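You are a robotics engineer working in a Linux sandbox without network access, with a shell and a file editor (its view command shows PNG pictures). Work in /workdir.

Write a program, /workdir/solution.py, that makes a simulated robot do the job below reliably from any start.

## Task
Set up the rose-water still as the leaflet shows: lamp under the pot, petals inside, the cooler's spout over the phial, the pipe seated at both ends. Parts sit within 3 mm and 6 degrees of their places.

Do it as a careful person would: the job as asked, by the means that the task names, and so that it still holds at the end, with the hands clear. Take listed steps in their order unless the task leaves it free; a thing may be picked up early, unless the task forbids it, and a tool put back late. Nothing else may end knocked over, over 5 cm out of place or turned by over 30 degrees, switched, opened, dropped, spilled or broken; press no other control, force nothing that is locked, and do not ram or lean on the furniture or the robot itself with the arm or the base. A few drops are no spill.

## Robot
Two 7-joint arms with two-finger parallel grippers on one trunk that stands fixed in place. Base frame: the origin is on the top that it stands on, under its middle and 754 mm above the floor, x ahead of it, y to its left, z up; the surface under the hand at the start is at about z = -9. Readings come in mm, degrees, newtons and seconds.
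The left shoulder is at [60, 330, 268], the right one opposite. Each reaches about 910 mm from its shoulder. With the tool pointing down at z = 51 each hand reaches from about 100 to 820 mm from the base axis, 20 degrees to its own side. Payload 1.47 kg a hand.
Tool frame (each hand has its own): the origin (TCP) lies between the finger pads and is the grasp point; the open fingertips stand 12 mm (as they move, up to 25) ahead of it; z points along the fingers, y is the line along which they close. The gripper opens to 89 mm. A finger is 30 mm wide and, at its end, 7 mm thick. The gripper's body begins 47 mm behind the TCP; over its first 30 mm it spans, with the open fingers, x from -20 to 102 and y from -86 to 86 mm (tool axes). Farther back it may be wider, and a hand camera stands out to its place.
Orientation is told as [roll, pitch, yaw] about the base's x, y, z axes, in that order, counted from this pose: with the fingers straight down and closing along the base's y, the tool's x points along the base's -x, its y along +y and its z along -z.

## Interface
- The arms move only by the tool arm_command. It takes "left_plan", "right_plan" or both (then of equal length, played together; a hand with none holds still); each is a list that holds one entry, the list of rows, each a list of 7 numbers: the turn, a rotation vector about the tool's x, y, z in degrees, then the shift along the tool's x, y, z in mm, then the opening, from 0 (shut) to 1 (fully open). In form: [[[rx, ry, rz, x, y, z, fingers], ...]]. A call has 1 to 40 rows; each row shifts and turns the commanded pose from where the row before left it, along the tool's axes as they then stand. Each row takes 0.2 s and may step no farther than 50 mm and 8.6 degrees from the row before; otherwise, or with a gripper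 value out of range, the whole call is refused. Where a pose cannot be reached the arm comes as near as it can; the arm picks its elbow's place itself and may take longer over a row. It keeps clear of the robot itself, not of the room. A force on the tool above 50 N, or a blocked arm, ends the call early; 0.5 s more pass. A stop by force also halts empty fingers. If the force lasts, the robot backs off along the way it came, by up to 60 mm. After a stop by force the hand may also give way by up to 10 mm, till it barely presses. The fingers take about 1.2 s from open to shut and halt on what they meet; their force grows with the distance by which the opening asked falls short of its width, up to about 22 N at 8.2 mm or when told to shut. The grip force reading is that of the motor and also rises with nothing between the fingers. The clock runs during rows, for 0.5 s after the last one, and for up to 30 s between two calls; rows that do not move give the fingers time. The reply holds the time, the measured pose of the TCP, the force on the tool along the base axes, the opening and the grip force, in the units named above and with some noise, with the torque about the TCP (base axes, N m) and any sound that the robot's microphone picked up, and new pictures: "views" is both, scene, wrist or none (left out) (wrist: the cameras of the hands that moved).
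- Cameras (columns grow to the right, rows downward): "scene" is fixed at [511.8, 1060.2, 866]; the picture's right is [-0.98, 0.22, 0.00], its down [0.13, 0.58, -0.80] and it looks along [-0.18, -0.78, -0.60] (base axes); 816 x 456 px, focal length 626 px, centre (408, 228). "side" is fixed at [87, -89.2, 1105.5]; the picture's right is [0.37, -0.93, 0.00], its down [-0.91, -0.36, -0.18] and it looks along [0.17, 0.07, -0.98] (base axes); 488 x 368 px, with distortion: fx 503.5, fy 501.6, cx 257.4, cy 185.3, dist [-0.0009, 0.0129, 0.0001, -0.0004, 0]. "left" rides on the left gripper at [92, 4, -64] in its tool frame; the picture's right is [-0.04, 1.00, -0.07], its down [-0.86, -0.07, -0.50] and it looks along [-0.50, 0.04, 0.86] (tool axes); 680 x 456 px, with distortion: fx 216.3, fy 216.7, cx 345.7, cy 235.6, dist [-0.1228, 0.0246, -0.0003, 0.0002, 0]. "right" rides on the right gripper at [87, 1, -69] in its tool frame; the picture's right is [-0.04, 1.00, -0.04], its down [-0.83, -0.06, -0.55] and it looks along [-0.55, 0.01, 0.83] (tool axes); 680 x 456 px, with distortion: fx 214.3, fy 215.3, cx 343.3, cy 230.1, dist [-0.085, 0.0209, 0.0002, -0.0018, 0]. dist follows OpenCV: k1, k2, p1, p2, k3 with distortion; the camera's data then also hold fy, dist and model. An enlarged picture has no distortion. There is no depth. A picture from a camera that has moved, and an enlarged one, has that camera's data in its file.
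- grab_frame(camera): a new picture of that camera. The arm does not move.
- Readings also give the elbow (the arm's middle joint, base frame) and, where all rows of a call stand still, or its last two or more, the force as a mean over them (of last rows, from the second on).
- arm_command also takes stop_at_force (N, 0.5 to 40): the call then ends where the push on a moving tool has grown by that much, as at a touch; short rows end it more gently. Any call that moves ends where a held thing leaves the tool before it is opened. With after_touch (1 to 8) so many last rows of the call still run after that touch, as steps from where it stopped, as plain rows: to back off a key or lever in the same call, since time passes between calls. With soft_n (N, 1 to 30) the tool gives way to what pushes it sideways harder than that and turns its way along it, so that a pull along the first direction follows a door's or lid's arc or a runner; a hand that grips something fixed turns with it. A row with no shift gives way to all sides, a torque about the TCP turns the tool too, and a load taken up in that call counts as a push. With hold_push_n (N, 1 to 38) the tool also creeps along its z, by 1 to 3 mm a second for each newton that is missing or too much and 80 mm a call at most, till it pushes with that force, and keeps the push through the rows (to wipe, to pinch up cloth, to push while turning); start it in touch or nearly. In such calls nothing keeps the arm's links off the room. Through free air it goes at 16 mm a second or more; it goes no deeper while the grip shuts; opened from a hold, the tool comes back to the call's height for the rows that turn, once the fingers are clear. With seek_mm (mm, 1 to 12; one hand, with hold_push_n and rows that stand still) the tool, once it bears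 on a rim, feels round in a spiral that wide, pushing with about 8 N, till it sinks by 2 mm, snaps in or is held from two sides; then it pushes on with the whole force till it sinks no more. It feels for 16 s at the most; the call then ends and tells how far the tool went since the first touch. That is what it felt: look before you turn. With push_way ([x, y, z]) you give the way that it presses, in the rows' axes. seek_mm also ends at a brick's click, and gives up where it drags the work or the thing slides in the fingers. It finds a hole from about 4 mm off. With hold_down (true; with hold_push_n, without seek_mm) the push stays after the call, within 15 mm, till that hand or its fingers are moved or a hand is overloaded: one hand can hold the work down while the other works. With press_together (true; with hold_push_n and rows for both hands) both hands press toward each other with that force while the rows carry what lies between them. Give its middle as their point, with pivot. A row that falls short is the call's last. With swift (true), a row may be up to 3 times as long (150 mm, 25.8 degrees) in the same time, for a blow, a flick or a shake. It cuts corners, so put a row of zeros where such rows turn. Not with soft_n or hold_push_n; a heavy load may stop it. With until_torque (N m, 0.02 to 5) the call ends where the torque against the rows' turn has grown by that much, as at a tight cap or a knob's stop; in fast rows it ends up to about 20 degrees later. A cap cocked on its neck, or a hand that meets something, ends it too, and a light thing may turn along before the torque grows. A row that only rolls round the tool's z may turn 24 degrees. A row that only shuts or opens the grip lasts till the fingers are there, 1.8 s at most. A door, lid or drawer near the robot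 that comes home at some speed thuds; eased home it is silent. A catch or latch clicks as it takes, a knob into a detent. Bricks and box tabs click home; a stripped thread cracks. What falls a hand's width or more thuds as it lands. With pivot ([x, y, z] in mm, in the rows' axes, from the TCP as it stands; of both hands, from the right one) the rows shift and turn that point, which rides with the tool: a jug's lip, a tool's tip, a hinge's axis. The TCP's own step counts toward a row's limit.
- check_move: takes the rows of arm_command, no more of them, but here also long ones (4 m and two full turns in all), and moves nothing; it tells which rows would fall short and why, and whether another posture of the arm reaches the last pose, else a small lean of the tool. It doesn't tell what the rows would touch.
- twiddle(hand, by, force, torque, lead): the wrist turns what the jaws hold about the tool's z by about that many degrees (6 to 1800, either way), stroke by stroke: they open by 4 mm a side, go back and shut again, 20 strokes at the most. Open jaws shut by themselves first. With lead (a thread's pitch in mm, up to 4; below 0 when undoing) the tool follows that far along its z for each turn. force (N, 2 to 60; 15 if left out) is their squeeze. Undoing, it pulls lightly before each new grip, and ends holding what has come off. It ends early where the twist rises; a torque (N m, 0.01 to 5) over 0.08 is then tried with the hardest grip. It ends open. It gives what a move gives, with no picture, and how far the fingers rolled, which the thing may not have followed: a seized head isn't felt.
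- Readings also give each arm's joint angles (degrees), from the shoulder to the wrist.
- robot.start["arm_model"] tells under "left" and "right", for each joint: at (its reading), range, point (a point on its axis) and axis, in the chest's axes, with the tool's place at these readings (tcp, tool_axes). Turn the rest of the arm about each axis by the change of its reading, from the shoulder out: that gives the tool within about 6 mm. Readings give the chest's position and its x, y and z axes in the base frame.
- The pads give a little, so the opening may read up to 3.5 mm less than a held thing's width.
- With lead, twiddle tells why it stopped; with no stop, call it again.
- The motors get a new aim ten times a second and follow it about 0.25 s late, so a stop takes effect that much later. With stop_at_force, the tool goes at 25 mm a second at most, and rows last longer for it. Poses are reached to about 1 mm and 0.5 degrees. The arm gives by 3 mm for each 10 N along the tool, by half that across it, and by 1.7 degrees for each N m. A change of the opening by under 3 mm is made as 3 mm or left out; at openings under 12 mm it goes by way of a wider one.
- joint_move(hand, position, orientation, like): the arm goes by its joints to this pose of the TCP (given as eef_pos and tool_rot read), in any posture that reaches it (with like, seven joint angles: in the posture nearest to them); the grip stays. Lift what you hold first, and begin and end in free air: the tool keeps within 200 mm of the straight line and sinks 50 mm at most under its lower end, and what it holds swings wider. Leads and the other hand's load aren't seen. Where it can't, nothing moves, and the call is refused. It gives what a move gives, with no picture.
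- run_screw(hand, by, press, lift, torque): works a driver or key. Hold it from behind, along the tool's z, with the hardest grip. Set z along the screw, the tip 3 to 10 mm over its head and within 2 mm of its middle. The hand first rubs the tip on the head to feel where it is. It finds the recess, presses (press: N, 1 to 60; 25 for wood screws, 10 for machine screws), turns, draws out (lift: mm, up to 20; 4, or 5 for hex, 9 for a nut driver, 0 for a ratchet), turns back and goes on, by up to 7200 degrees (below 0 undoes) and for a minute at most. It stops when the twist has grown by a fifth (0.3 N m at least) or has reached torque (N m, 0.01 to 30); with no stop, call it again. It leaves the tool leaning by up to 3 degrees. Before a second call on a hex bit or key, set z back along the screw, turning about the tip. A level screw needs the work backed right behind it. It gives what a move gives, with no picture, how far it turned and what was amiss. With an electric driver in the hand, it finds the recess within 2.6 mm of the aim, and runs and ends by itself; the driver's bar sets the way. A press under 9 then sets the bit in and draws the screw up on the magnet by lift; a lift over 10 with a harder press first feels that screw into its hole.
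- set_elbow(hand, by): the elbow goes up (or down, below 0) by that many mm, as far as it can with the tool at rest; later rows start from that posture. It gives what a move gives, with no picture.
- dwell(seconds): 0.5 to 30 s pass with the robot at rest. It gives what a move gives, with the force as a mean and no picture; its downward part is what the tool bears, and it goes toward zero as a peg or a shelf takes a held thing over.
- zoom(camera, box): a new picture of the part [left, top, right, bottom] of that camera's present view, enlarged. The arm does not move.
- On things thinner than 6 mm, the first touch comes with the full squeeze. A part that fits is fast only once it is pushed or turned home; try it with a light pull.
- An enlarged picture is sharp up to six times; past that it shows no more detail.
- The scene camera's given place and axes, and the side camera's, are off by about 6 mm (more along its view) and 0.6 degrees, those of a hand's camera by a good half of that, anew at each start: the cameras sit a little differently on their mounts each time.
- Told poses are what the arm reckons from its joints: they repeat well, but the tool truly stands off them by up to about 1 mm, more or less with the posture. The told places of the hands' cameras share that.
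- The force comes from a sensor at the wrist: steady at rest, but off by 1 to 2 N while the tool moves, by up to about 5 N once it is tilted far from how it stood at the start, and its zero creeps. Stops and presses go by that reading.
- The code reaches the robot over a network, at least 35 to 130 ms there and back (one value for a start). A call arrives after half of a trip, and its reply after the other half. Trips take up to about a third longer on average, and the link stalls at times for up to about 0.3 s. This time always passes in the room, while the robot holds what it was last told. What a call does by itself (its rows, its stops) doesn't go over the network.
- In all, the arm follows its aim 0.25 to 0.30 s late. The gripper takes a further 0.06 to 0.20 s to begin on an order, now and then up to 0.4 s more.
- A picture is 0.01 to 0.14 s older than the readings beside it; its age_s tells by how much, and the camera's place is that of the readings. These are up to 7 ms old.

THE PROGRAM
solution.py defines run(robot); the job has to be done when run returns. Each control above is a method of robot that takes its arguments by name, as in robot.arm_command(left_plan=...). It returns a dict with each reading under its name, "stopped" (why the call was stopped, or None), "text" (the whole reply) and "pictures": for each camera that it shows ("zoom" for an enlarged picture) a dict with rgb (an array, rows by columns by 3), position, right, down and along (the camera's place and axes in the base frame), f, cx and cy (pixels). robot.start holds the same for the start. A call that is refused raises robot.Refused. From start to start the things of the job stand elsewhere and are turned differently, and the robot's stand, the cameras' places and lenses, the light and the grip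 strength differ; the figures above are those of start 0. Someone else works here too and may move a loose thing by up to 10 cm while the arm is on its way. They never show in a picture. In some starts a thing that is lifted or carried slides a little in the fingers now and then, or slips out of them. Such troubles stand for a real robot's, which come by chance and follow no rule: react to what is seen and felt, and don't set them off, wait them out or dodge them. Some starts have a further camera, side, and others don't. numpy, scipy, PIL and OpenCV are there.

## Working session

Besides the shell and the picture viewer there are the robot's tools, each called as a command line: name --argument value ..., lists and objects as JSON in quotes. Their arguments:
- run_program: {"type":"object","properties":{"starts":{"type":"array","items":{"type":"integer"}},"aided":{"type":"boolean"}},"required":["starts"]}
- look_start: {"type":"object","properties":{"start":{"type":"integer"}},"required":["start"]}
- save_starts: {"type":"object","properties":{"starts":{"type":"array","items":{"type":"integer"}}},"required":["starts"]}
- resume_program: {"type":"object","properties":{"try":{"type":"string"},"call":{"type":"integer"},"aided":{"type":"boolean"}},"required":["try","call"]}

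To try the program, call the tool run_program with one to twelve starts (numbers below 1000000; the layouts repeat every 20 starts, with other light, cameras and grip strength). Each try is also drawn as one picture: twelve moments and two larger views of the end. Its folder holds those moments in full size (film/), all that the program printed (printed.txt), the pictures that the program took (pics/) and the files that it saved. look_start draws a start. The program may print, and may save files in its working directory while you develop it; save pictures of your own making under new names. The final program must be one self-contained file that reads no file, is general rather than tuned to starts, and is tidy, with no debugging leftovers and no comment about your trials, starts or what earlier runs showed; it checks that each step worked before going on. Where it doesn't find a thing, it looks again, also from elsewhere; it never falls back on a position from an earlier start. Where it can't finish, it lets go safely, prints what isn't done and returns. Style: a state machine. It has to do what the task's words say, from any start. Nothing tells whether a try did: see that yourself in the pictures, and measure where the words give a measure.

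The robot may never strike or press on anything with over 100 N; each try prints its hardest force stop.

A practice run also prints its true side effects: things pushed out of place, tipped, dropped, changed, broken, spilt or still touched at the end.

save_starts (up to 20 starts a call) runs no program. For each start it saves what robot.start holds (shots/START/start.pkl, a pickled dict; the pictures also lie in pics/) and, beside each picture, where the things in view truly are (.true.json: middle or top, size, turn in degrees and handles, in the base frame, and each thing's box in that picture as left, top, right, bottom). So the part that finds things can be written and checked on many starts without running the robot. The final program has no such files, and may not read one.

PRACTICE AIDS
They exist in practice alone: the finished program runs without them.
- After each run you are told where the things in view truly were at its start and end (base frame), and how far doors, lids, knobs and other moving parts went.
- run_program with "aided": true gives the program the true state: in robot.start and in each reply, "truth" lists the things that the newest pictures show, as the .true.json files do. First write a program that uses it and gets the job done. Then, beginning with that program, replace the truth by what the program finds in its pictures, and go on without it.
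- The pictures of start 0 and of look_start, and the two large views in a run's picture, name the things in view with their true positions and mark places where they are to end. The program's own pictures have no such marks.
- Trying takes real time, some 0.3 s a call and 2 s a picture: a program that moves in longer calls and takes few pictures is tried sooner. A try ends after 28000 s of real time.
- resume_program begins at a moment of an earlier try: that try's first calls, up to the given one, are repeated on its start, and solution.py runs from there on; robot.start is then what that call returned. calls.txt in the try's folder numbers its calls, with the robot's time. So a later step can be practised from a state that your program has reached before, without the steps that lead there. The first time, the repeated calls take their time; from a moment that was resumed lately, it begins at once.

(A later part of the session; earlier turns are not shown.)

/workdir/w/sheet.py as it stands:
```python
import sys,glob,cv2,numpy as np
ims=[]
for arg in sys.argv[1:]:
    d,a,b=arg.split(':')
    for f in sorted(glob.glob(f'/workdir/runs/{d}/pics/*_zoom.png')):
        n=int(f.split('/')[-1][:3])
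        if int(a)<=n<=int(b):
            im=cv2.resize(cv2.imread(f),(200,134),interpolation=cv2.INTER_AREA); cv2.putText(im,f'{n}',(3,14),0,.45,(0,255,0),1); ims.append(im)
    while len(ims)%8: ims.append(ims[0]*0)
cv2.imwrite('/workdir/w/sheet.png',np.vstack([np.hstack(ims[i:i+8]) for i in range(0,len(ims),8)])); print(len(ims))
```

View /workdir/w/ends037.png

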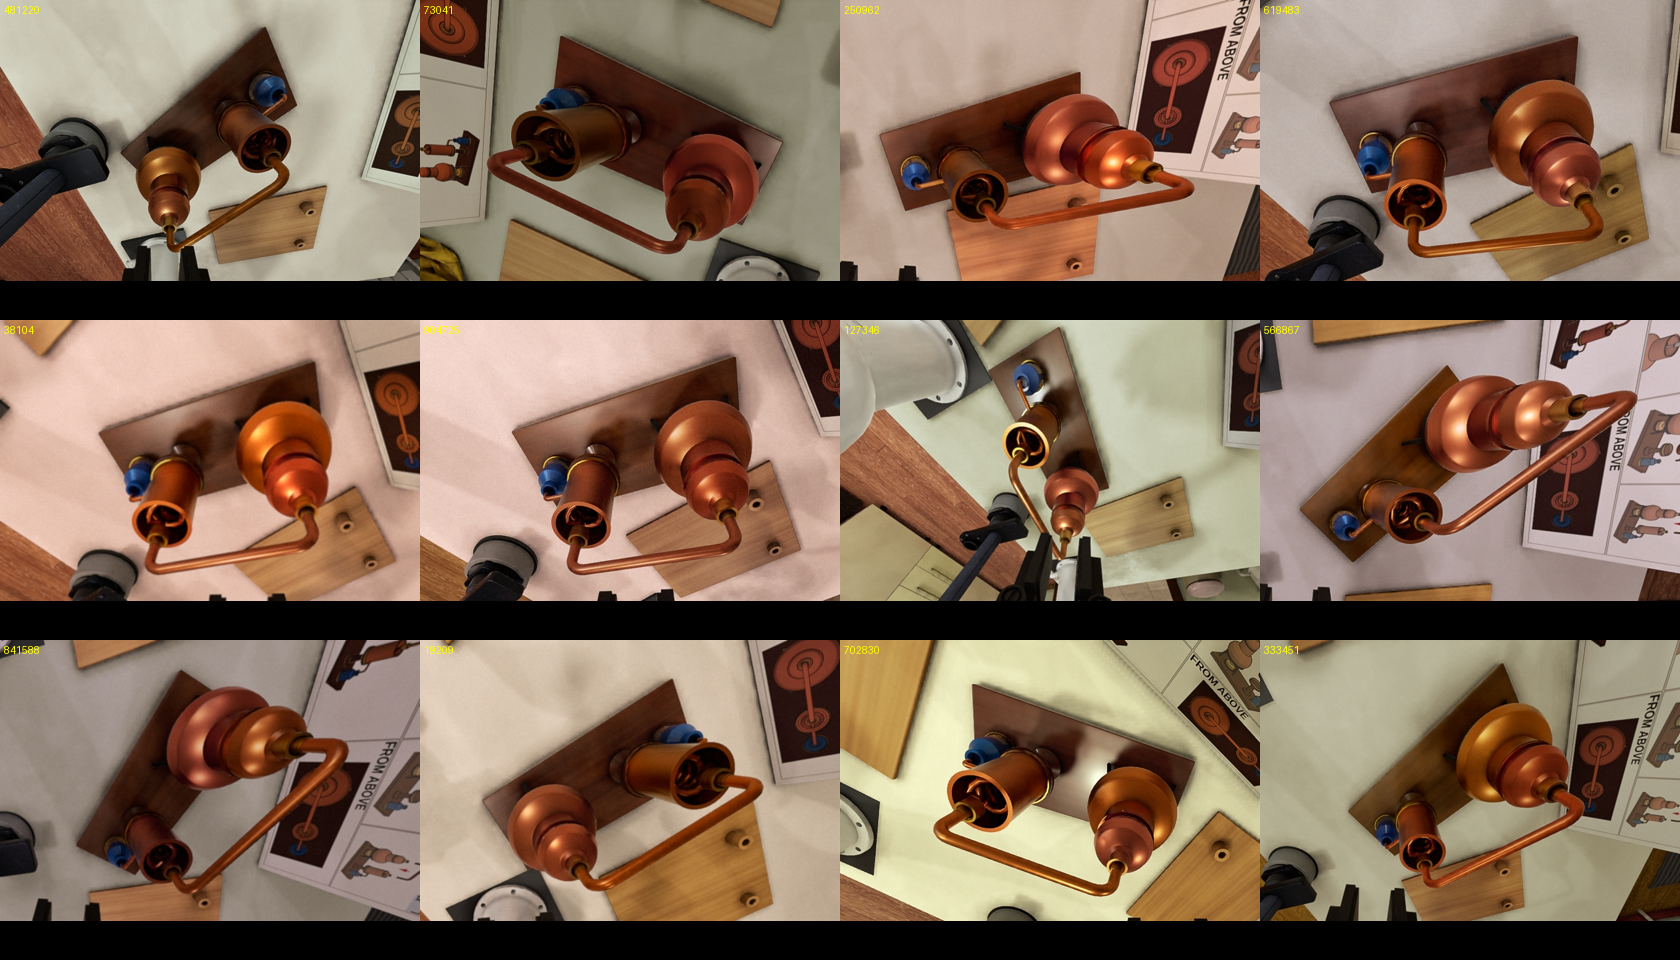

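run_program --starts '[158272,946013,420594,67335,785156,299677,513898,871419,640776,205542,992107,354869]'

```text
start 158272: the program ran to its end; ended at 584 s after 414 calls; force stops 0; side effects: none; picture: runs/038_start158272/film.png
truly, at the start (base frame, mm): still stand middle [255.0, -40.0, 43.0], turned -92.0 degrees; spirit lamp middle [175.0, 280.0, 25.0], turned 151.0 degrees; blue phial middle [249.0, -403.0, 37.0], turned -56.0 degrees; copper still pot middle [368.0, 361.0, 55.0], turned 127.0 degrees; petal basket middle [262.0, 261.0, 38.0], turned -108.0 degrees; onion dome middle [326.0, 255.0, 39.0], turned 85.0 degrees; coil cooler middle [317.0, -244.0, 61.0], turned 173.0 degrees; swan-neck pipe middle [417.0, -282.0, 40.0], turned -81.0 degrees; still leaflet middle [591.0, 55.0, 125.0], turned -82.0 degrees; pipe board middle [334.0, -295.0, 16.0], turned -81.0 degrees; pot board middle [307.0, 299.0, 3.0], turned -83.0 degrees
truly, at the end (base frame, mm): still stand middle [255.0, -40.0, 43.0], turned -92.0 degrees; spirit lamp middle [258.0, 38.0, 34.0], turned 146.0 degrees; blue phial middle [252.0, -142.0, 46.0], turned 47.0 degrees; copper still pot middle [257.0, 39.0, 103.0], turned 65.0 degrees; petal basket middle [258.0, 39.0, 139.0], turned -156.0 degrees; onion dome middle [258.0, 38.0, 172.0], turned 55.0 degrees; coil cooler middle [253.0, -103.0, 135.0], turned -91.0 degrees; swan-neck pipe middle [255.0, -24.0, 210.0], turned -92.0 degrees
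lamp: the move was stopped in row 6 (left hand): the held thing left the tool; the commanded pose is now the measured one
dome: the move was stopped in row 6 (left hand): the held thing left the tool; the commanded pose is now the measured one
The still is set up.

start 946013: the program ran to its end; ended at 578 s after 405 calls; force stops 0; side effects: none; picture: runs/038_start946013/film.png
truly, at the start (base frame, mm): still stand middle [243.0, -17.0, 41.0], turned -118.0 degrees; spirit lamp middle [186.0, 346.0, 21.0], turned -32.0 degrees; blue phial middle [286.0, -433.0, 34.0], turned -60.0 degrees; copper still pot middle [325.0, 325.0, 53.0], turned -51.0 degrees; petal basket middle [212.0, 161.0, 30.0], turned -144.0 degrees; onion dome middle [300.0, 224.0, 35.0], turned -7.0 degrees; coil cooler middle [330.0, -249.0, 59.0], turned 37.0 degrees; swan-neck pipe middle [431.0, -307.0, 37.0], turned -79.0 degrees; still leaflet middle [591.0, 14.0, 127.0], turned -81.0 degrees; pipe board middle [347.0, -324.0, 12.0], turned -79.0 degrees
truly, at the end (base frame, mm): still stand middle [243.0, -17.0, 41.0], turned -118.0 degrees; spirit lamp middle [282.0, 54.0, 31.0], turned -121.0 degrees; blue phial middle [192.0, -112.0, 43.0], turned 19.0 degrees; copper still pot middle [281.0, 54.0, 103.0], turned -95.0 degrees; petal basket middle [281.0, 55.0, 140.0], turned -123.0 degrees; onion dome middle [281.0, 56.0, 174.0], turned -36.0 degrees; coil cooler middle [212.0, -74.0, 136.0], turned -118.0 degrees; swan-neck pipe middle [250.0, -2.0, 213.0], turned -118.0 degrees
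basket: the move was stopped in row 8 (left hand): the held thing left the tool; the commanded pose is now the measured one
The still is set up.

start 420594: the program ran to its end; ended at 513 s after 360 calls; force stops 0; side effects: none; picture: runs/038_start420594/film.png
truly, at the start (base frame, mm): still stand middle [251.0, 82.0, 43.0], turned 81.0 degrees; spirit lamp middle [207.0, 477.0, 26.0], turned 50.0 degrees; blue phial middle [256.0, -277.0, 37.0], turned 49.0 degrees; copper still pot middle [329.0, 455.0, 56.0], turned 103.0 degrees; petal basket middle [181.0, 312.0, 38.0], turned 26.0 degrees; onion dome middle [282.0, 343.0, 39.0], turned 47.0 degrees; coil cooler middle [372.0, -128.0, 61.0], turned -13.0 degrees; swan-neck pipe middle [441.0, -210.0, 40.0], turned -80.0 degrees; still leaflet middle [587.0, 127.0, 130.0], turned -82.0 degrees; pipe board middle [358.0, -225.0, 16.0], turned -80.0 degrees; pot board middle [280.0, 383.0, 3.0], turned -84.0 degrees; small yellow t-shirt middle [534.0, 481.0, 31.0], its own corners (two of the hem, then the upper outer ends) [[612.0, 495.0, 0.0], [542.0, 479.0, 0.0], [474.0, 574.0, 0.0], [597.0, 411.0, 0.0]], the middle of its top edge [449.0, 494.0, 4.0], 20% lying open
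truly, at the end (base frame, mm): still stand middle [251.0, 82.0, 43.0], turned 81.0 degrees; spirit lamp middle [238.0, 4.0, 34.0], turned -5.0 degrees; blue phial middle [267.0, 186.0, 46.0], turned 114.0 degrees; copper still pot middle [238.0, 4.0, 104.0], turned 18.0 degrees; petal basket middle [239.0, 3.0, 140.0], turned -28.0 degrees; onion dome middle [237.0, 3.0, 173.0], turned -7.0 degrees; coil cooler middle [261.0, 145.0, 136.0], turned 80.0 degrees; swan-neck pipe middle [248.0, 65.0, 211.0], turned 80.0 degrees
The still is set up.

start 67335: the program ran to its end; ended at 526 s after 376 calls; force stops 0; side effects: none; picture: runs/038_start67335/film.png
truly, at the start (base frame, mm): still stand middle [277.0, 94.0, 40.0], turned -14.0 degrees; spirit lamp middle [201.0, 363.0, 22.0], turned -128.0 degrees; blue phial middle [187.0, -422.0, 26.0], turned -176.0 degrees; copper still pot middle [388.0, 444.0, 53.0], turned -61.0 degrees; petal basket middle [244.0, 268.0, 35.0], turned 88.0 degrees; onion dome middle [297.0, 332.0, 36.0], turned 144.0 degrees; coil cooler middle [302.0, -186.0, 59.0], turned 84.0 degrees; swan-neck pipe middle [414.0, -261.0, 37.0], turned -85.0 degrees; still leaflet middle [570.0, 34.0, 126.0], turned -88.0 degrees; pipe board middle [329.0, -268.0, 13.0], turned -85.0 degrees; pot board middle [301.0, 339.0, -1.0], turned -87.0 degrees; small yellow t-shirt middle [557.0, 404.0, 27.0], its own corners (two of the hem, then the upper outer ends) [[636.0, 412.0, -3.0], [564.0, 401.0, -3.0], [504.0, 501.0, -4.0], [615.0, 329.0, -4.0]], the middle of its top edge [473.0, 423.0, 0.0], 20% lying open
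truly, at the end (base frame, mm): still stand middle [277.0, 94.0, 40.0], turned -14.0 degrees; spirit lamp middle [199.0, 114.0, 31.0], turned 144.0 degrees; blue phial middle [380.0, 68.0, 43.0], turned -160.0 degrees; copper still pot middle [199.0, 114.0, 102.0], turned -150.0 degrees; petal basket middle [200.0, 114.0, 139.0], turned 44.0 degrees; onion dome middle [200.0, 114.0, 173.0], turned 85.0 degrees; coil cooler middle [341.0, 78.0, 135.0], turned -14.0 degrees; swan-neck pipe middle [262.0, 99.0, 212.0], turned -15.0 degrees
The still is set up.

start 785156: the program ran to its end; ended at 597 s after 410 calls; force stops 0; side effects: none; picture: runs/038_start785156/film.png
truly, at the start (base frame, mm): still stand middle [297.0, 35.0, 42.0], turned 4.0 degrees; spirit lamp middle [142.0, 424.0, 20.0], turned 158.0 degrees; blue phial middle [302.0, -337.0, 35.0], turned -31.0 degrees; copper still pot middle [321.0, 441.0, 54.0], turned 76.0 degrees; petal basket middle [273.0, 322.0, 36.0], turned -34.0 degrees; onion dome middle [344.0, 216.0, 37.0], turned -146.0 degrees; coil cooler middle [356.0, -172.0, 61.0], turned 45.0 degrees; swan-neck pipe middle [457.0, -272.0, 38.0], turned -80.0 degrees; pipe board middle [371.0, -287.0, 14.0], turned -80.0 degrees; still leaflet middle [596.0, 52.0, 119.0], turned -86.0 degrees; pot board middle [305.0, 326.0, 0.0], turned -85.0 degrees; small yellow t-shirt middle [556.0, 409.0, 28.0], its own corners (two of the hem, then the upper outer ends) [[635.0, 420.0, -2.0], [563.0, 406.0, -2.0], [499.0, 503.0, -3.0], [617.0, 337.0, -3.0]], the middle of its top edge [471.0, 425.0, 1.0], 20% lying open
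truly, at the end (base frame, mm): still stand middle [297.0, 35.0, 42.0], turned 4.0 degrees; blue phial middle [405.0, 43.0, 45.0], turned 49.0 degrees; copper still pot middle [215.0, 29.0, 105.0], turned -25.0 degrees; petal basket middle [215.0, 28.0, 142.0], turned -105.0 degrees; onion dome middle [215.0, 29.0, 176.0], turned 173.0 degrees; coil cooler middle [363.0, 40.0, 138.0], turned 5.0 degrees; swan-neck pipe middle [280.0, 34.0, 216.0], turned 4.0 degrees
phial: no longer where last seen: phial
pipe: it does not seem to sit in its place
The still is set up.

start 299677: the program ran to its end; ended at 567 s after 398 calls; force stops 0; side effects: none; picture: runs/038_start299677/film.png
truly, at the start (base frame, mm): still stand middle [257.0, -91.0, 42.0], turned 163.0 degrees; spirit lamp middle [301.0, 290.0, 22.0], turned -82.0 degrees; blue phial middle [231.0, -433.0, 35.0], turned 68.0 degrees; copper still pot middle [392.0, 347.0, 54.0], turned -78.0 degrees; petal basket middle [237.0, 193.0, 35.0], turned 8.0 degrees; onion dome middle [335.0, 207.0, 36.0], turned -179.0 degrees; coil cooler middle [333.0, -317.0, 61.0], turned -153.0 degrees; swan-neck pipe middle [427.0, -335.0, 38.0], turned -78.0 degrees; still leaflet middle [595.0, 16.0, 124.0], turned -86.0 degrees; pipe board middle [341.0, -354.0, 13.0], turned -78.0 degrees; pot board middle [330.0, 249.0, -1.0], turned -92.0 degrees
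truly, at the end (base frame, mm): still stand middle [257.0, -91.0, 42.0], turned 163.0 degrees; spirit lamp middle [337.0, -114.0, 32.0], turned -98.0 degrees; blue phial middle [152.0, -58.0, 45.0], turned 130.0 degrees; copper still pot middle [337.0, -115.0, 106.0], turned -128.0 degrees; petal basket middle [337.0, -114.0, 144.0], turned -24.0 degrees; onion dome middle [336.0, -115.0, 178.0], turned 149.0 degrees; coil cooler middle [192.0, -72.0, 140.0], turned 163.0 degrees; swan-neck pipe middle [272.0, -96.0, 219.0], turned 163.0 degrees
lamp: the move was stopped in row 6 (left hand): the held thing left the tool; the commanded pose is now the measured one
The still is set up.

start 513898: the program ran to its end; ended at 594 s after 406 calls; force stops 0; side effects: none; picture: runs/038_start513898/film.png
truly, at the start (base frame, mm): still stand middle [197.0, -23.0, 36.0], turned 118.0 degrees; spirit lamp middle [219.0, 279.0, 17.0], turned -116.0 degrees; blue phial middle [185.0, -405.0, 30.0], turned 62.0 degrees; copper still pot middle [344.0, 382.0, 48.0], turned -103.0 degrees; petal basket middle [288.0, 188.0, 30.0], turned 5.0 degrees; onion dome middle [338.0, 242.0, 31.0], turned 92.0 degrees; coil cooler middle [309.0, -266.0, 55.0], turned -162.0 degrees; swan-neck pipe middle [384.0, -331.0, 32.0], turned -95.0 degrees; still leaflet middle [591.0, -25.0, 119.0], turned -92.0 degrees; pipe board middle [298.0, -322.0, 8.0], turned -95.0 degrees
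truly, at the end (base frame, mm): still stand middle [197.0, -23.0, 36.0], turned 118.0 degrees; spirit lamp middle [234.0, -95.0, 27.0], turned 166.0 degrees; blue phial middle [147.0, 72.0, 39.0], turned 31.0 degrees; copper still pot middle [235.0, -95.0, 99.0], turned 179.0 degrees; petal basket middle [235.0, -94.0, 136.0], turned -42.0 degrees; onion dome middle [234.0, -95.0, 169.0], turned 46.0 degrees; coil cooler middle [166.0, 35.0, 132.0], turned 117.0 degrees; swan-neck pipe middle [204.0, -37.0, 209.0], turned 118.0 degrees
stand: cannot find: cooler
The still is set up.

start 871419: the program ran to its end; ended at 802 s after 392 calls; force stops 0; side effects: none; picture: runs/038_start871419/film.png
truly, at the start (base frame, mm): still stand middle [275.0, -44.0, 40.0], turned -90.0 degrees; spirit lamp middle [210.0, 317.0, 21.0], turned -165.0 degrees; blue phial middle [229.0, -359.0, 33.0], turned 71.0 degrees; copper still pot middle [367.0, 344.0, 52.0], turned 81.0 degrees; petal basket middle [183.0, 250.0, 34.0], turned -177.0 degrees; onion dome middle [279.0, 181.0, 35.0], turned -112.0 degrees; coil cooler middle [272.0, -254.0, 59.0], turned -28.0 degrees; swan-neck pipe middle [353.0, -326.0, 36.0], turned -87.0 degrees; still leaflet middle [557.0, -41.0, 119.0], turned -90.0 degrees; pipe board middle [265.0, -330.0, 11.0], turned -87.0 degrees
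truly, at the end (base frame, mm): still stand middle [275.0, -44.0, 40.0], turned -90.0 degrees; spirit lamp middle [276.0, 39.0, 30.0], turned -126.0 degrees; blue phial middle [274.0, -152.0, 42.0], turned 143.0 degrees; copper still pot middle [276.0, 39.0, 103.0], turned 21.0 degrees; petal basket middle [305.0, 117.0, 19.0], turned 35.0 degrees; onion dome middle [279.0, 181.0, 35.0], turned -112.0 degrees; coil cooler middle [272.0, -254.0, 59.0], turned -28.0 degrees; swan-neck pipe middle [353.0, -326.0, 36.0], turned -87.0 degrees
basket: the move was stopped in row 10 (left hand): the held thing left the tool; the commanded pose is now the measured one
basket: it is no longer where it was
basket: no hand can take it where it is
basket: no hand can take it where it is
basket: no hand can take it where it is
basket: no hand can take it where it is
basket: no hand can take it where it is
basket: no hand can take it where it is
basket: no hand can take it where it is
basket: no hand can take it where it is
Not done, not in place: basket, dome, cooler, pipe.

start 640776: the program ran to its end; ended at 568 s after 404 calls; force stops 0; side effects: none; picture: runs/038_start640776/film.png
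truly, at the start (base frame, mm): still stand middle [297.0, 35.0, 42.0], turned 4.0 degrees; spirit lamp middle [142.0, 424.0, 20.0], turned 158.0 degrees; blue phial middle [302.0, -337.0, 35.0], turned -31.0 degrees; copper still pot middle [321.0, 441.0, 54.0], turned 76.0 degrees; petal basket middle [273.0, 322.0, 36.0], turned -34.0 degrees; onion dome middle [344.0, 216.0, 37.0], turned -146.0 degrees; coil cooler middle [356.0, -172.0, 61.0], turned 45.0 degrees; swan-neck pipe middle [457.0, -272.0, 38.0], turned -80.0 degrees; pipe board middle [371.0, -287.0, 14.0], turned -80.0 degrees; still leaflet middle [596.0, 52.0, 119.0], turned -86.0 degrees; pot board middle [305.0, 326.0, 0.0], turned -85.0 degrees; small yellow t-shirt middle [556.0, 409.0, 28.0], its own corners (two of the hem, then the upper outer ends) [[635.0, 420.0, -2.0], [563.0, 406.0, -2.0], [499.0, 503.0, -3.0], [617.0, 337.0, -3.0]], the middle of its top edge [471.0, 425.0, 1.0], 20% lying open
truly, at the end (base frame, mm): still stand middle [297.0, 35.0, 42.0], turned 4.0 degrees; spirit lamp middle [216.0, 28.0, 32.0], turned 42.0 degrees; blue phial middle [404.0, 43.0, 45.0], turned -12.0 degrees; copper still pot middle [215.0, 29.0, 105.0], turned -25.0 degrees; petal basket middle [215.0, 29.0, 142.0], turned -105.0 degrees; onion dome middle [215.0, 29.0, 176.0], turned 177.0 degrees; coil cooler middle [363.0, 40.0, 138.0], turned 3.0 degrees; swan-neck pipe middle [280.0, 34.0, 216.0], turned 5.0 degrees
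basket: the move was stopped in row 14 (left hand): the held thing left the tool; the commanded pose is now the measured one
pipe: it does not seem to sit in its place
The still is set up.

start 205542: the program ran to its end; ended at 694 s after 370 calls; force stops 0; side effects: none; picture: runs/038_start205542/film.png
truly, at the start (base frame, mm): still stand middle [278.0, -35.0, 41.0], turned -174.0 degrees; spirit lamp middle [183.0, 429.0, 22.0], turned 109.0 degrees; blue phial middle [226.0, -277.0, 34.0], turned 113.0 degrees; copper still pot middle [308.0, 490.0, 49.0], turned 12.0 degrees; petal basket middle [234.0, 340.0, 35.0], turned 40.0 degrees; onion dome middle [322.0, 352.0, 36.0], turned -110.0 degrees; coil cooler middle [347.0, -149.0, 59.0], turned 106.0 degrees; swan-neck pipe middle [429.0, -221.0, 37.0], turned -87.0 degrees; still leaflet middle [583.0, 85.0, 119.0], turned -89.0 degrees; pipe board middle [345.0, -226.0, 13.0], turned -87.0 degrees; pot board middle [291.0, 351.0, 0.0], turned -86.0 degrees; small yellow t-shirt middle [548.0, 465.0, 28.0], its own corners (two of the hem, then the upper outer ends) [[626.0, 475.0, -2.0], [555.0, 462.0, -2.0], [491.0, 560.0, -3.0], [608.0, 392.0, -3.0]], the middle of its top edge [462.0, 481.0, 1.0], 20% lying open
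truly, at the end (base frame, mm): still stand middle [278.0, -35.0, 41.0], turned -174.0 degrees; spirit lamp middle [358.0, -28.0, 32.0], turned -5.0 degrees; blue phial middle [173.0, -46.0, 44.0], turned 134.0 degrees; copper still pot middle [126.0, 422.0, 41.0], turned 153.0 degrees; petal basket middle [230.0, 320.0, 35.0], turned 32.0 degrees; onion dome middle [322.0, 345.0, 36.0], turned -106.0 degrees; coil cooler middle [347.0, -149.0, 59.0], turned 106.0 degrees; swan-neck pipe middle [429.0, -221.0, 37.0], turned -87.0 degrees
pot: the move was stopped in row 13 (left hand): the held thing left the tool; the commanded pose is now the measured one
pot: it has left the hand
pot: it is no longer where it was
pot: cannot find: pot
pot: cannot find: pot
pot: no longer where last seen: basket
pot: no hand can take it where it is
pot: it is no longer where it was
pot: it is no longer where it was
Not done, not in place: pot, basket, dome, cooler, pipe.

start 992107: the program ran to its end; ended at 529 s after 363 calls; force stops 0; side effects: none; picture: runs/038_start992107/film.png
truly, at the start (base frame, mm): still stand middle [291.0, 122.0, 43.0], turned -143.0 degrees; spirit lamp middle [264.0, 516.0, 25.0], turned 141.0 degrees; blue phial middle [204.0, -261.0, 37.0], turned 165.0 degrees; copper still pot middle [415.0, 451.0, 56.0], turned 2.0 degrees; petal basket middle [216.0, 330.0, 38.0], turned 44.0 degrees; onion dome middle [264.0, 430.0, 39.0], turned 30.0 degrees; coil cooler middle [326.0, -130.0, 61.0], turned 65.0 degrees; swan-neck pipe middle [406.0, -190.0, 40.0], turned -92.0 degrees; pipe board middle [322.0, -187.0, 16.0], turned -92.0 degrees; still leaflet middle [586.0, 171.0, 123.0], turned -90.0 degrees;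 pot board middle [325.0, 421.0, 3.0], turned -92.0 degrees; small yellow t-shirt middle [600.0, 490.0, 30.0], its own corners (two of the hem, then the upper outer ends) [[679.0, 491.0, 0.0], [606.0, 486.0, 0.0], [555.0, 591.0, 0.0], [651.0, 411.0, 0.0]], the middle of its top edge [517.0, 517.0, 4.0], 20% lying open
truly, at the end (base frame, mm): still stand middle [291.0, 122.0, 43.0], turned -143.0 degrees; spirit lamp middle [355.0, 170.0, 34.0], turned 73.0 degrees; blue phial middle [207.0, 59.0, 46.0], turned -157.0 degrees; copper still pot middle [355.0, 169.0, 104.0], turned -36.0 degrees; petal basket middle [356.0, 169.0, 141.0], turned 5.0 degrees; onion dome middle [356.0, 170.0, 174.0], turned -8.0 degrees; coil cooler middle [240.0, 84.0, 137.0], turned -144.0 degrees; swan-neck pipe middle [305.0, 132.0, 212.0], turned -143.0 degrees
The still is set up.

start 354869: the program ran to its end; ended at 635 s after 472 calls; force stops 0; side effects: none; picture: runs/038_start354869/film.png
truly, at the start (base frame, mm): still stand middle [260.0, -180.0, 43.0], turned 6.0 degrees; spirit lamp middle [172.0, 136.0, 25.0], turned -112.0 degrees; blue phial middle [264.0, -567.0, 29.0], turned -68.0 degrees; copper still pot middle [281.0, 273.0, 56.0], turned -70.0 degrees; petal basket middle [229.0, 73.0, 38.0], turned -9.0 degrees; onion dome middle [317.0, 143.0, 39.0], turned 95.0 degrees; coil cooler middle [326.0, -377.0, 61.0], turned -107.0 degrees; swan-neck pipe middle [441.0, -422.0, 39.0], turned -87.0 degrees; still leaflet middle [592.0, -91.0, 130.0], turned -85.0 degrees; pipe board middle [355.0, -426.0, 15.0], turned -87.0 degrees; pot board middle [272.0, 180.0, 2.0], turned -78.0 degrees; small yellow t-shirt middle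 [535.0, 277.0, 30.0], its own corners (two of the hem, then the upper outer ends) [[613.0, 290.0, -1.0], [543.0, 274.0, -1.0], [475.0, 369.0, -1.0], [598.0, 207.0, -1.0]], the middle of its top edge [450.0, 290.0, 3.0], 20% lying open
truly, at the end (base frame, mm): still stand middle [260.0, -180.0, 43.0], turned 6.0 degrees; spirit lamp middle [179.0, -187.0, 34.0], turned -77.0 degrees; blue phial middle [366.0, -170.0, 46.0], turned 12.0 degrees; copper still pot middle [179.0, -188.0, 105.0], turned -95.0 degrees; petal basket middle [180.0, -189.0, 142.0], turned -16.0 degrees; onion dome middle [179.0, -189.0, 175.0], turned 90.0 degrees; coil cooler middle [324.0, -174.0, 137.0], turned 6.0 degrees; swan-neck pipe middle [242.0, -183.0, 214.0], turned 6.0 degrees
phial: it is out of place under the cooler
phial: it is out of place under the cooler
The still is set up.
```

View /workdir/runs/038_start871419/film.png

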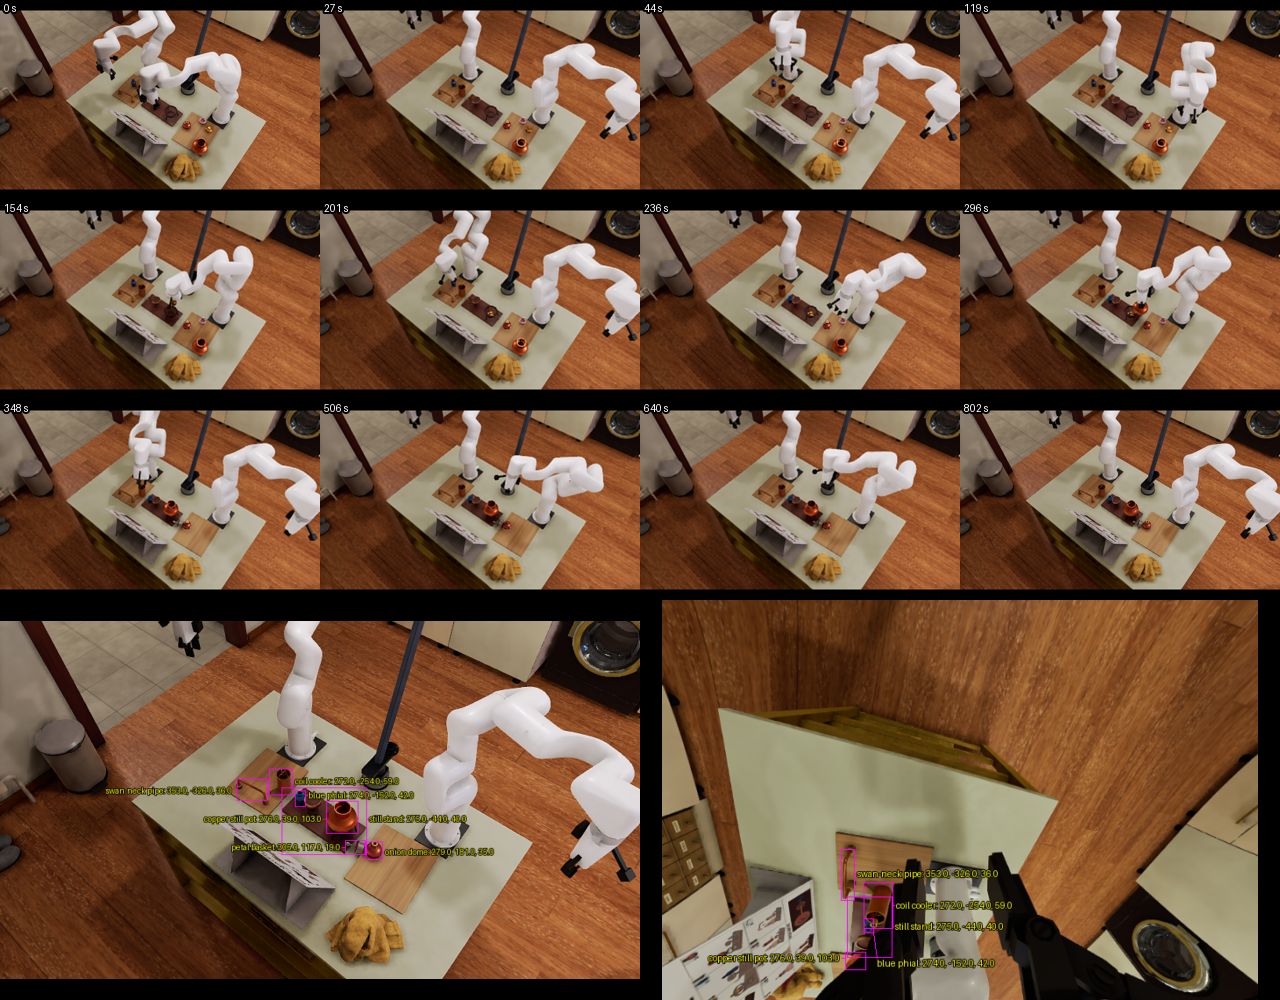

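View /workdir/runs/038_start205542/film.png

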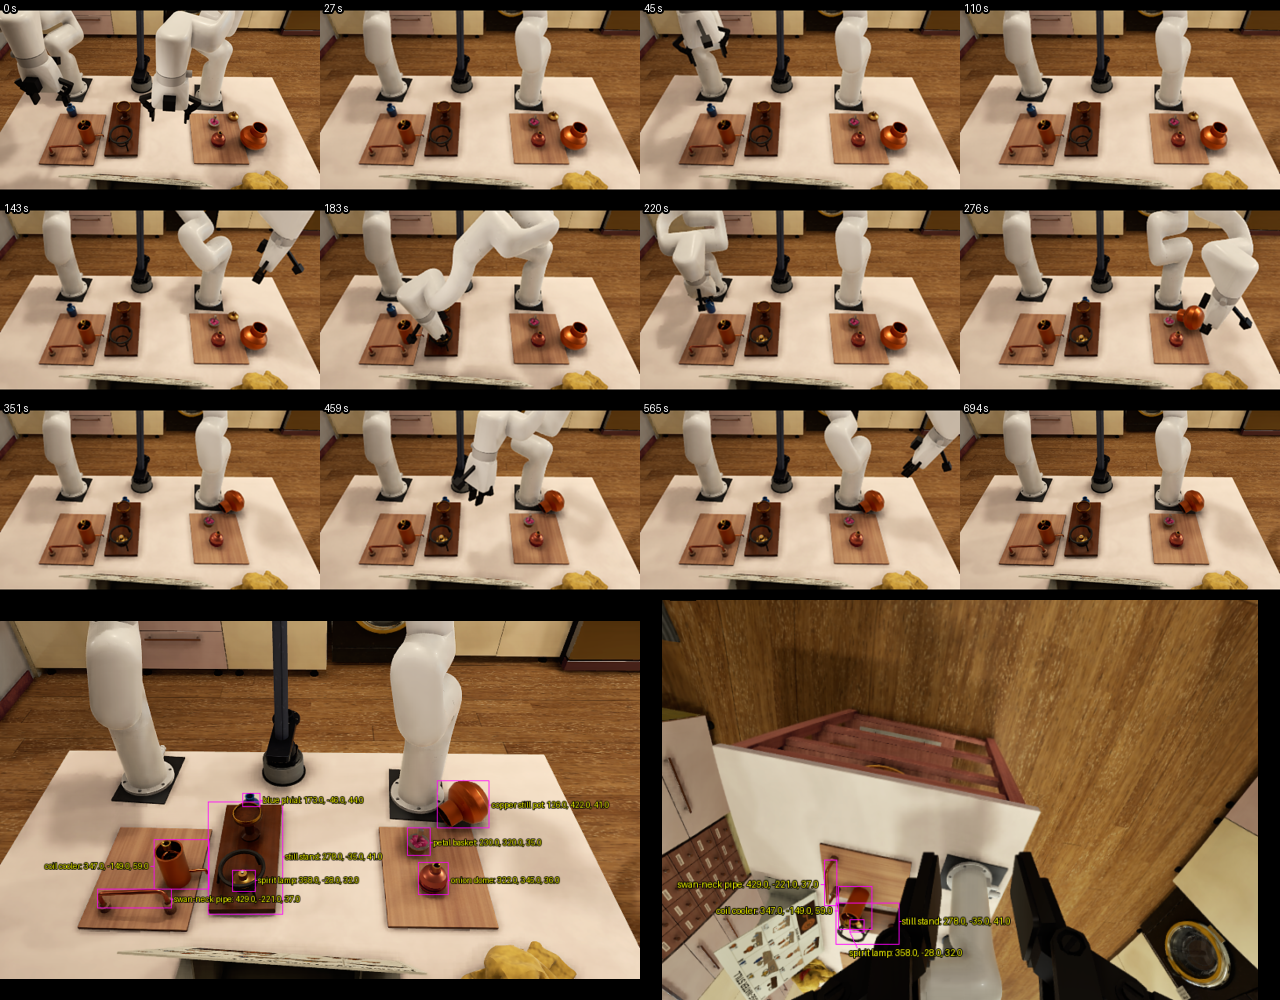

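```bash
cd /workdir && cat src/f_arm.py src/c_robot.py; sed -n 310,342p src/h_job.py; cat lib.py
```

```text
# ---------------------------------------------------------------- one arm

class Setback(Exception):
    """A step did not go as it should."""


def require(condition, problem):
    if not condition:
        raise Setback(problem)


class Arm:
    """Readings, kinematics, moves and camera of one arm."""

    def __init__(self, robot, name):
        self.robot, self.name = robot, name
        model = robot.start["arm_model"][name]
        self.shoulder = np.array(model["point"][1]) + robot.start["chest position"]
        self.side = np.sign(self.shoulder[1])
        self.signs = np.resize([-self.side, 1], 7)
        self.limits = np.array(model["range"], float)
        self.note(robot.start)
        self.opening = self.width
        picture = robot.start["pictures"][name]
        self.lens = View(picture, camera_pose(picture), self.tool, self.width)
        self.mount = self.told_mount = self.tool.inv @ self.lens.camera

    def note(self, reply, goal=None):
        """Takes in a reply. Rows count from the commanded pose, round which the measured one wanders."""
        def reading(key):
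            return np.array(reply[f"{self.name}_{key}"], float)

        turned = Rotation.from_euler("xyz", reading("tool_rot"), degrees=True).as_matrix()
        self.tool = self.commanded = Pose(turned @ FINGERS_DOWN, reading("eef_pos"))
        self.width = float(reading("width"))
        if goal and not reply["stopped"]:
            miss = goal.inv @ self.tool
            if norm(miss.t) < 3 and norm(turn_vector(miss.R)) < 1.5:
                self.commanded = goal @ Pose(turn(0.35 * turn_vector(miss.R)), 0.35 * miss.t)
        require("blocked" not in (reply["stopped"] or ""), "the arm has met something")
        return reply["stopped"]

    def skeleton(self, joints):
        """Elbow, start of the forearm and wrist at these joint angles."""
        q = np.moveaxis(joints * self.signs, -1, 0)
        upper = rz(q[0]) @ ry(q[1]) @ rz(q[2])
        elbow, fore = self.shoulder + upper @ UPPER_ARM, upper @ ry(q[3])
        return elbow, elbow + fore @ (FOREARM * X), elbow + fore @ FOREARM

    def postures(self, tool):
        """Joint angles that reach a tool pose, solved in closed form for each angle of the last joint."""
        j7 = np.tile(np.arange(-170, 171, 2.0), 2)
        hand = tool.R @ rz(-j7 - 180)
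        span = tool(-FLANGE_TO_TCP * Z) - hand @ WRIST - self.shoulder
        upper, fore = norm(UPPER_ARM), norm(FOREARM)
        in_hand = np.einsum("nij,ni->nj", hand, span)
        with np.errstate(invalid="ignore"):
            j4 = np.degrees(np.arccos((dot(span, span) - upper ** 2 - fore ** 2) / (2 * upper * fore))
                            + np.arcsin(UPPER_ARM[0] / upper) - np.arcsin(FOREARM[0] / fore))
            in_forearm = FOREARM + ry(-j4) @ UPPER_ARM
            bend = np.repeat([1, -1], len(j7) // 2) * np.arccos(in_forearm[:, 2] / norm(in_hand[:, ::2]))
        j6 = np.degrees(np.arctan2(-in_hand[:, 0], in_hand[:, 2]) + bend)
        j5 = heading(in_forearm.T) - heading(np.einsum("nij,nj->in", ry(j6), in_hand))
        root = hand @ ry(-j6) @ rz(-j5) @ ry(-j4)
        j1, j3 = heading(root[:, :, 2].T), wrap(180 - heading(root[:, 2].T))
        j2 = np.degrees(np.arccos(np.clip(root[:, 2, 2], -1, 1)))
        flip = np.abs(j3) > 90
        joints = np.c_[wrap(j1 + 180 * flip), j2 * (1 - 2 * flip), wrap(j3 + 180 * flip), j4, wrap(j5), wrap(j6), j7]
        return (joints * self.signs)[self.leeway(joints).min(-1) > 2]

    def leeway(self, joints):
        return np.minimum(joints - self.limits[:, 0], self.limits[:, 1] - joints)

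    def posture(self, tool):
        """The easiest elbow-up posture for a tool pose and its strain, or None and infinity."""
        joints = self.postures(tool)
        elbow, _, wrist = self.skeleton(joints)
        swivel = 90 - angle_between(np.cross(elbow - self.shoulder, wrist - self.shoulder), Z)
        strain = ((swivel / 15) ** 2 + ((joints[:, 2::2] / (60, 70, 130)) ** 2).sum(1)
                  + (np.maximum(0, self.shoulder[2] + 80 - elbow[:, 2]) / 30) ** 2
                  + (np.maximum(0, 12 - self.leeway(joints)) ** 2).sum(1) / 25)
        if not len(joints) or strain.min() > 6:
            return None, np.inf
        return joints[strain.argmin()], strain.min()

    def rows(self, poses, step, opening):
        rows, here = [], self.commanded
        for pose in poses:
            twist, shift = turn_vector(here.R.T @ pose.R), pose.t - here.t
            count = int(max(norm(shift) / step, norm(twist) / max(step / 5, 2))) + 1
            rows += [np.r_[twist / count, shift / count @ here.R @ turn(twist * k / count),
                           np.clip(opening / FULL_OPENING, 0, 1)].tolist() for k in range(count)]
            here = pose
        return rows

    def follow(self, poses, step=35.0, **options):
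        """Moves along straight lines through the poses; tells why it was stopped, if it was."""
        rows = self.rows(list(poses) + [poses[-1]], step, self.opening)
        for first in range(0, len(rows), 40):
            plan = {f"{self.name}_plan": [rows[first:first + 40]]}
            stopped = self.note(self.robot.arm_command(**plan, **options), poses[-1])
            if stopped:
                return stopped
        return None

    def move(self, poses, **options):
        stopped = self.follow(poses, **options)
        require(not stopped, f"the move was {stopped}")

    def is_at(self, tool):
        return norm(self.tool.t - tool.t) < 5

    def can_follow(self, poses):
        rows = self.rows(poses, 400.0, self.opening)
        try:
            return "fall short" not in self.robot.check_move(**{self.name + "_plan": [rows]})["text"]
        except self.robot.Refused:
            return False

    def swing(self, tool):
        """Goes to a pose by the joints, in its easiest posture; tells whether it got there."""
        joints, _ = self.posture(tool)
        if joints is None:
            return False
        angles = Rotation.from_matrix(tool.R @ FINGERS_DOWN).as_euler("xyz", degrees=True)
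        try:
            self.note(self.robot.joint_move(hand=self.name, position=tool.t.tolist(),
                                            orientation=angles.tolist(), like=joints.tolist()))
        except self.robot.Refused:
            return False
        self.note(self.robot.dwell(seconds=0.5))
        return self.is_at(tool)

    def set_opening(self, opening):
        self.opening = opening
        if abs(opening - self.width) > 1.5:
            self.follow([self.commanded] * 2)

    def look(self, points=None):
        """A picture, enlarged on the given points as far as the camera sees them."""
        size = self.lens.size
        low, high = np.zeros(2), size.astype(float)
        if points is not None:
            local = (self.tool @ self.mount).inv(points)
            slopes = np.clip(local[:, :2] / np.maximum(local[:, 2:], 1.0), -1.6, 1.6)
            pixels = np.clip(self.lens.pixels(np.c_[slopes, np.ones(len(slopes))]), low, high)
            half = size * np.clip((np.ptp(pixels, axis=0) / size).max() * 0.55 + 0.025, 1 / 12, 0.5)
            middle = np.clip((pixels.min(0) + pixels.max(0)) / 2, half, size - half)
            low, high = middle - half, middle + half
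        picture = self.robot.zoom(camera=self.name, box=[round(v) for v in (*low, *high)])["pictures"]["zoom"]
        tool = camera_pose(picture) @ self.told_mount.inv
        return View(picture, tool @ self.mount, tool, self.width)

    def aloft(self, outward):
        """A pose high over everything, turned so many degrees from straight ahead to the arm's own side."""
        away = rz(outward * self.side)
        return Pose(away @ rz(180) @ FINGERS_DOWN, self.shoulder + 400 * away @ X + 130 * Z)

    def viewpoint(self, target, offset, height, head_on=False):
        """The tool pose at that height whose camera, offset sideways, has the target ahead of the fingers."""
        azimuth = heading(offset if head_on else target + offset - self.shoulder)
        slant = np.degrees(np.arctan2(offset @ rz(azimuth) @ X, height + 85 - target[2]))
        R = rz(azimuth + 180) @ ry(15 - slant) @ FINGERS_DOWN
        return Pose(R, (target + offset - R @ self.mount.t) * (1, 1, 0) + height * Z)


# ---------------------------------------------------------------- the robot's build

FULL_OPENING = 89.0
PAD_HALF_WIDTH, PAD_THICKNESS = 15.0, 7.0
UPPER_ARM, FOREARM, WRIST = np.array([[52.5, 0, 293], [-77.5, 0, 342.5], [-76, 0, 97]])
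FLANGE_TO_TCP = 150.0
HAND_BOXES = np.array([((-40, -52, -250), (40, 52, -70)), ((-56, -19, -122), (-30, 19, -79)),
                       ((70, -32, -100), (117, 32, -52)), ((30, -25, -150), (105, 25, -85))], float)


def tip_reach(width):
    """How far the fingertips stand ahead of the TCP at this opening (parallelogram linkage)."""
    return np.sqrt(55.0 ** 2 - (width / 2 - 9) ** 2) - 30.0


def gripper_boxes(width):
    """Boxes (low, high) in the tool frame round the pads, their links and the palm."""
    y, tip = width / 2, tip_reach(width)
    finger = np.array([((-15, y, tip - 39), (15, y + 7.2, tip)),
                       ((-11, y + 7, tip - 42), (11, y + 14, tip - 9)),
                       ((-15, y + 2, tip - 54), (15, y + 20, tip - 37)),
                       ((-15, 13, -60), (15, y + 19, tip - 46)),
                       ((-9, y + 15, tip - 90), (9, y + 33, tip - 45)),
                       ((-9, y + 30, tip - 90), (9, min(y + 54, 86), tip - 54))])
    mirrored = finger * (1, 0, 1) - finger[:, ::-1] * Y
    return np.concatenate([finger, mirrored, [((-26, -53, -200), (26, 53, -46))]])


def pads_shape(width):
    """The edges of the two pads that the hand's camera sees against the room."""
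    shape, tip = Shape(0.8), tip_reach(width)
    for side in (1, -1):
        inner, outer = side * width / 2, side * (width / 2 + PAD_THICKNESS)
        for a, b in (((-15, inner, tip - 5), (-15, inner, tip - 30)), ((-11, inner, tip), (11, inner, tip)),
                     ((13.8, inner, tip - 1.2), (13.8, outer, tip - 1.2)),
                     ((15, outer, tip - 4), (15, outer, tip - 12))):
            shape.line(a, b, X, X)
    return shape
        self.parked.discard(lookout)
        options.sort(key=lambda option: option[0])
        require(any(lookout.swing(tool) and self.arm.can_follow([goal]) for cost, tool in options if cost < np.inf),
                "the other hand gets no view")

    def lookout_view(self):
        """The other hand's view of the load in the holding hand's frame, lined up on the parts below."""
        carriers = [self.things[name] for name in self.kind.rests_on]
        view = self.other_arm.look(np.vstack([self.arm.tool(self.load.points)] + [c.points for c in carriers]))
        shifts, qualities = zip(*(match(c, [view], self.others(c.kind.name), (3, 3, 3), 10) for c in carriers))
        require(min(qualities) >= LIKELY, "the other hand does not make out the seat")
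        return view.relative_to(self.arm.tool.shifted(np.mean(shifts, axis=0)[:3]))

    def look_at_load(self, over_seat=False):
        """Measures how the part sits in the hand, however far it has slid; tells whether that can be seen.

        A load that is seen edge-on takes the other hand's view too, which is to be had only over the seat.
        """
        require(self.holding, "it has left the hand")
        if self.edge_on and not over_seat:
            return True
        kind, points = replace(self.kind, shape=self.kind.in_hand or self.kind.shape), self.load.points
        view = self.arm.look(self.arm.tool(points[points[:, 0] > 0] if self.edge_on else points))
        views = [view.relative_to(view.tool)] + ([self.lookout_view()] if self.edge_on else [])
        others = [Thing(thing.kind, view.tool.inv @ thing.pose) for thing in self.others()]
        best, best_quality = None, LIKELY
        for rank, (sag, spread, reach) in enumerate(SLIDES):
            slid = Thing(kind, self.load.pose.shifted(-sag * Z @ view.tool.R), (tip_reach(view.width) - 8) * Z)
            if self.edge_on:
                spread = (spread[0], 0.3, spread[2], max(spread[3], 1.5), spread[4], 0.3, 0.008)
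            if rank < 2 or best_quality < 0.7:
                load, quality = refine(slid, views, others, spread, reach)
                if quality > best_quality + 0.03:
import glob,os,pickle,json,sys,time
for _f in sorted(glob.glob('/workdir/src/*.py')): exec(compile(open(_f).read(),_f,'exec'))
from mos import mosaic
np.set_printoptions(precision=2,suppress=True,linewidth=200)
NAMES=dict(stand='still stand',lamp='spirit lamp',phial='blue phial',pot='copper still pot',basket='petal basket',dome='onion dome',cooler='coil cooler',pipe='swan-neck pipe')
SH={k.name:k.shape for k in still_kinds()}
def campose(z): return Pose(np.stack([z['right'],z['down'],z['along']],1),z['position'])
def true_scale(T): return max(T['still stand']['size'])/300
def true_pose(T,n):
    t=T[NAMES[n]]; s=true_scale(T); R=rz(t['yaw']); k=SH[n].skin*s; mid=(k.min(0)+k.max(0))/2
    p=np.array(t['centre'],float)-R@mid
    return Pose(R,p)
def draw(view,shape,pose,im=None,up=1,shown=None,col=None):
    if im is None: im=cv2.resize((255*(view.rgb[...,::-1]/255.)**.75).astype(np.uint8),None,fx=up,fy=up,interpolation=cv2.INTER_CUBIC)
    P,T,w=shape.outline(pose.inv(view.camera.t),500)
    W=pose(P); k=(shown or view.shows)(W)
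    for p,ww in zip(view.project(W[k]),w[k]):
        cv2.circle(im,tuple(int(v) for v in ((p+.5)*up-.5)*16),20 if up>1 else 10,col or ((0,255,0) if ww>=.7 else (255,255,0)),-1,cv2.LINE_AA,4)
    return im
def load9(s):
    D,T,M=pickle.load(open(f'runs/009_start{s}/survey.pkl','rb')); V=[]
    for h in M:
        m=Pose(*M[h]); mo=lambda x: Pose(turn(x[3:6])@m.R,m.t+x[:3])
        W=[(d[0],h,View(d[2],Pose(d[3],d[4])@m,Pose(d[3],d[4]),d[5])) for d in D if d[1]==h]
        x,q=fit([Sighting(v,pads_shape(v.width),lambda x:(mo(x).inv,1),v.frames) for t,_,v in W if t=='fingers'][:2],[3,3,5,.3,.3,.3],18,96)
        for t,_,v in W: v.camera=v.tool@mo(x)
        V+=W; M[h]=(m,x,q)
    return V,T,M
S9=[43,46,54,56,20,33,19,12,15,5,10,17]
def cal9(s,K):
    f=f'w/cal{s}.pkl'
    V,T,M=load9(s)
    if os.path.exists(f): mounts,pose,scale,q=pickle.load(open(f,'rb'))
    else:
        mounts={h:[v.tool.inv@v.camera for t,hh,v in V if hh==h][0] for h in M}
        st,sc=search(K['stand'],[np.eye(3)],[v for t,h,v in V if t=='survey'][1::2],[],-4)
        st=Thing(st.kind,Pose(rz(heading(st.pose.R[:,0])),st.pose.t))
        mounts,pose,scale,q=calibrate(mounts,{h:[v for t,hh,v in V if hh==h and t=='fingers'] for h in M},{h:[v for t,hh,v in V if hh==h and t!='fingers'] for h in M},st)
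        pickle.dump((mounts,pose,scale,q),open(f,'wb'))
    for t,h,v in V: v.camera=v.tool@mounts[h]
    return V,T,pose,scale*.955,q
class FakeRobot: pass
def true_world(s):
    from tl import truth,start
    T=truth(s)
    if len([n for n in NAMES if NAMES[n] in T])<8:
        T2=truth(s+20); T={**T2,**T}
    r=FakeRobot(); r.start=start(s); arms=[Arm(r,h) for h in('left','right')]
    K={k.name:k.scaled(true_scale(T)) for k in still_kinds()}
    return arms,K,{n:Thing(K[n],true_pose(T,n)) for n in NAMES if NAMES[n] in T},T
```

```bash
cd /workdir; grep -n "left the tool" runs/038_start205542/calls.txt runs/038_start871419/calls.txt | cut -c1-260; echo; awk 'NR>=150 && NR<=200' runs/038_start205542/calls.txt | cut -c1-150; ls runs/038_start205542; ls runs/038_start871419/pics | grep png | tail -8
```

```text
150 255.3 s zoom
151 255.4 s zoom
152 258.2 s arm_command
153 260.2 s joint_move
154 261.3 s dwell
155 261.4 s check_move
156 263.0 s arm_command
157 263.1 s check_move
158 263.2 s zoom
159 263.4 s zoom
160 267.0 s arm_command
161 267.1 s zoom
162 268.4 s arm_command
163 270.0 s arm_command
164 271.8 s arm_command
165 271.9 s zoom
166 272.4 s check_move
167 272.8 s check_move
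168 275.9 s arm_command
169 277.8 s arm_command
170 279.2 s arm_command
171 280.6 s arm_command
172 282.9 s joint_move
173 284.0 s dwell
174 284.1 s zoom
175 285.7 s joint_move
176 286.8 s dwell
177 286.9 s zoom
178 290.0 s joint_move
179 291.0 s dwell
180 291.1 s zoom
181 292.8 s joint_move
182 293.9 s dwell
183 293.9 s zoom
184 297.6 s arm_command
185 298.9 s joint_move
186 300.0 s dwell
187 300.1 s zoom
188 301.7 s joint_move
189 302.8 s dwell
190 302.9 s zoom
191 304.6 s joint_move
192 305.7 s dwell
193 305.8 s zoom
194 307.3 s joint_move
195 308.4 s dwell
196 308.5 s zoom
197 311.3 s joint_move
198 312.4 s dwell
199 315.2 s joint_move
200 316.3 s dwell
calls.txt
film
film.png
pics
printed.txt
solution.py
405_zoom.png
410_zoom.png
413_zoom.png
416_zoom.png
419_zoom.png
420_zoom.png
425_zoom.png
428_zoom.png
```

```bash
cd /workdir && python3 w/sheet.py 038_start205542:160:420
```

```text
72
```

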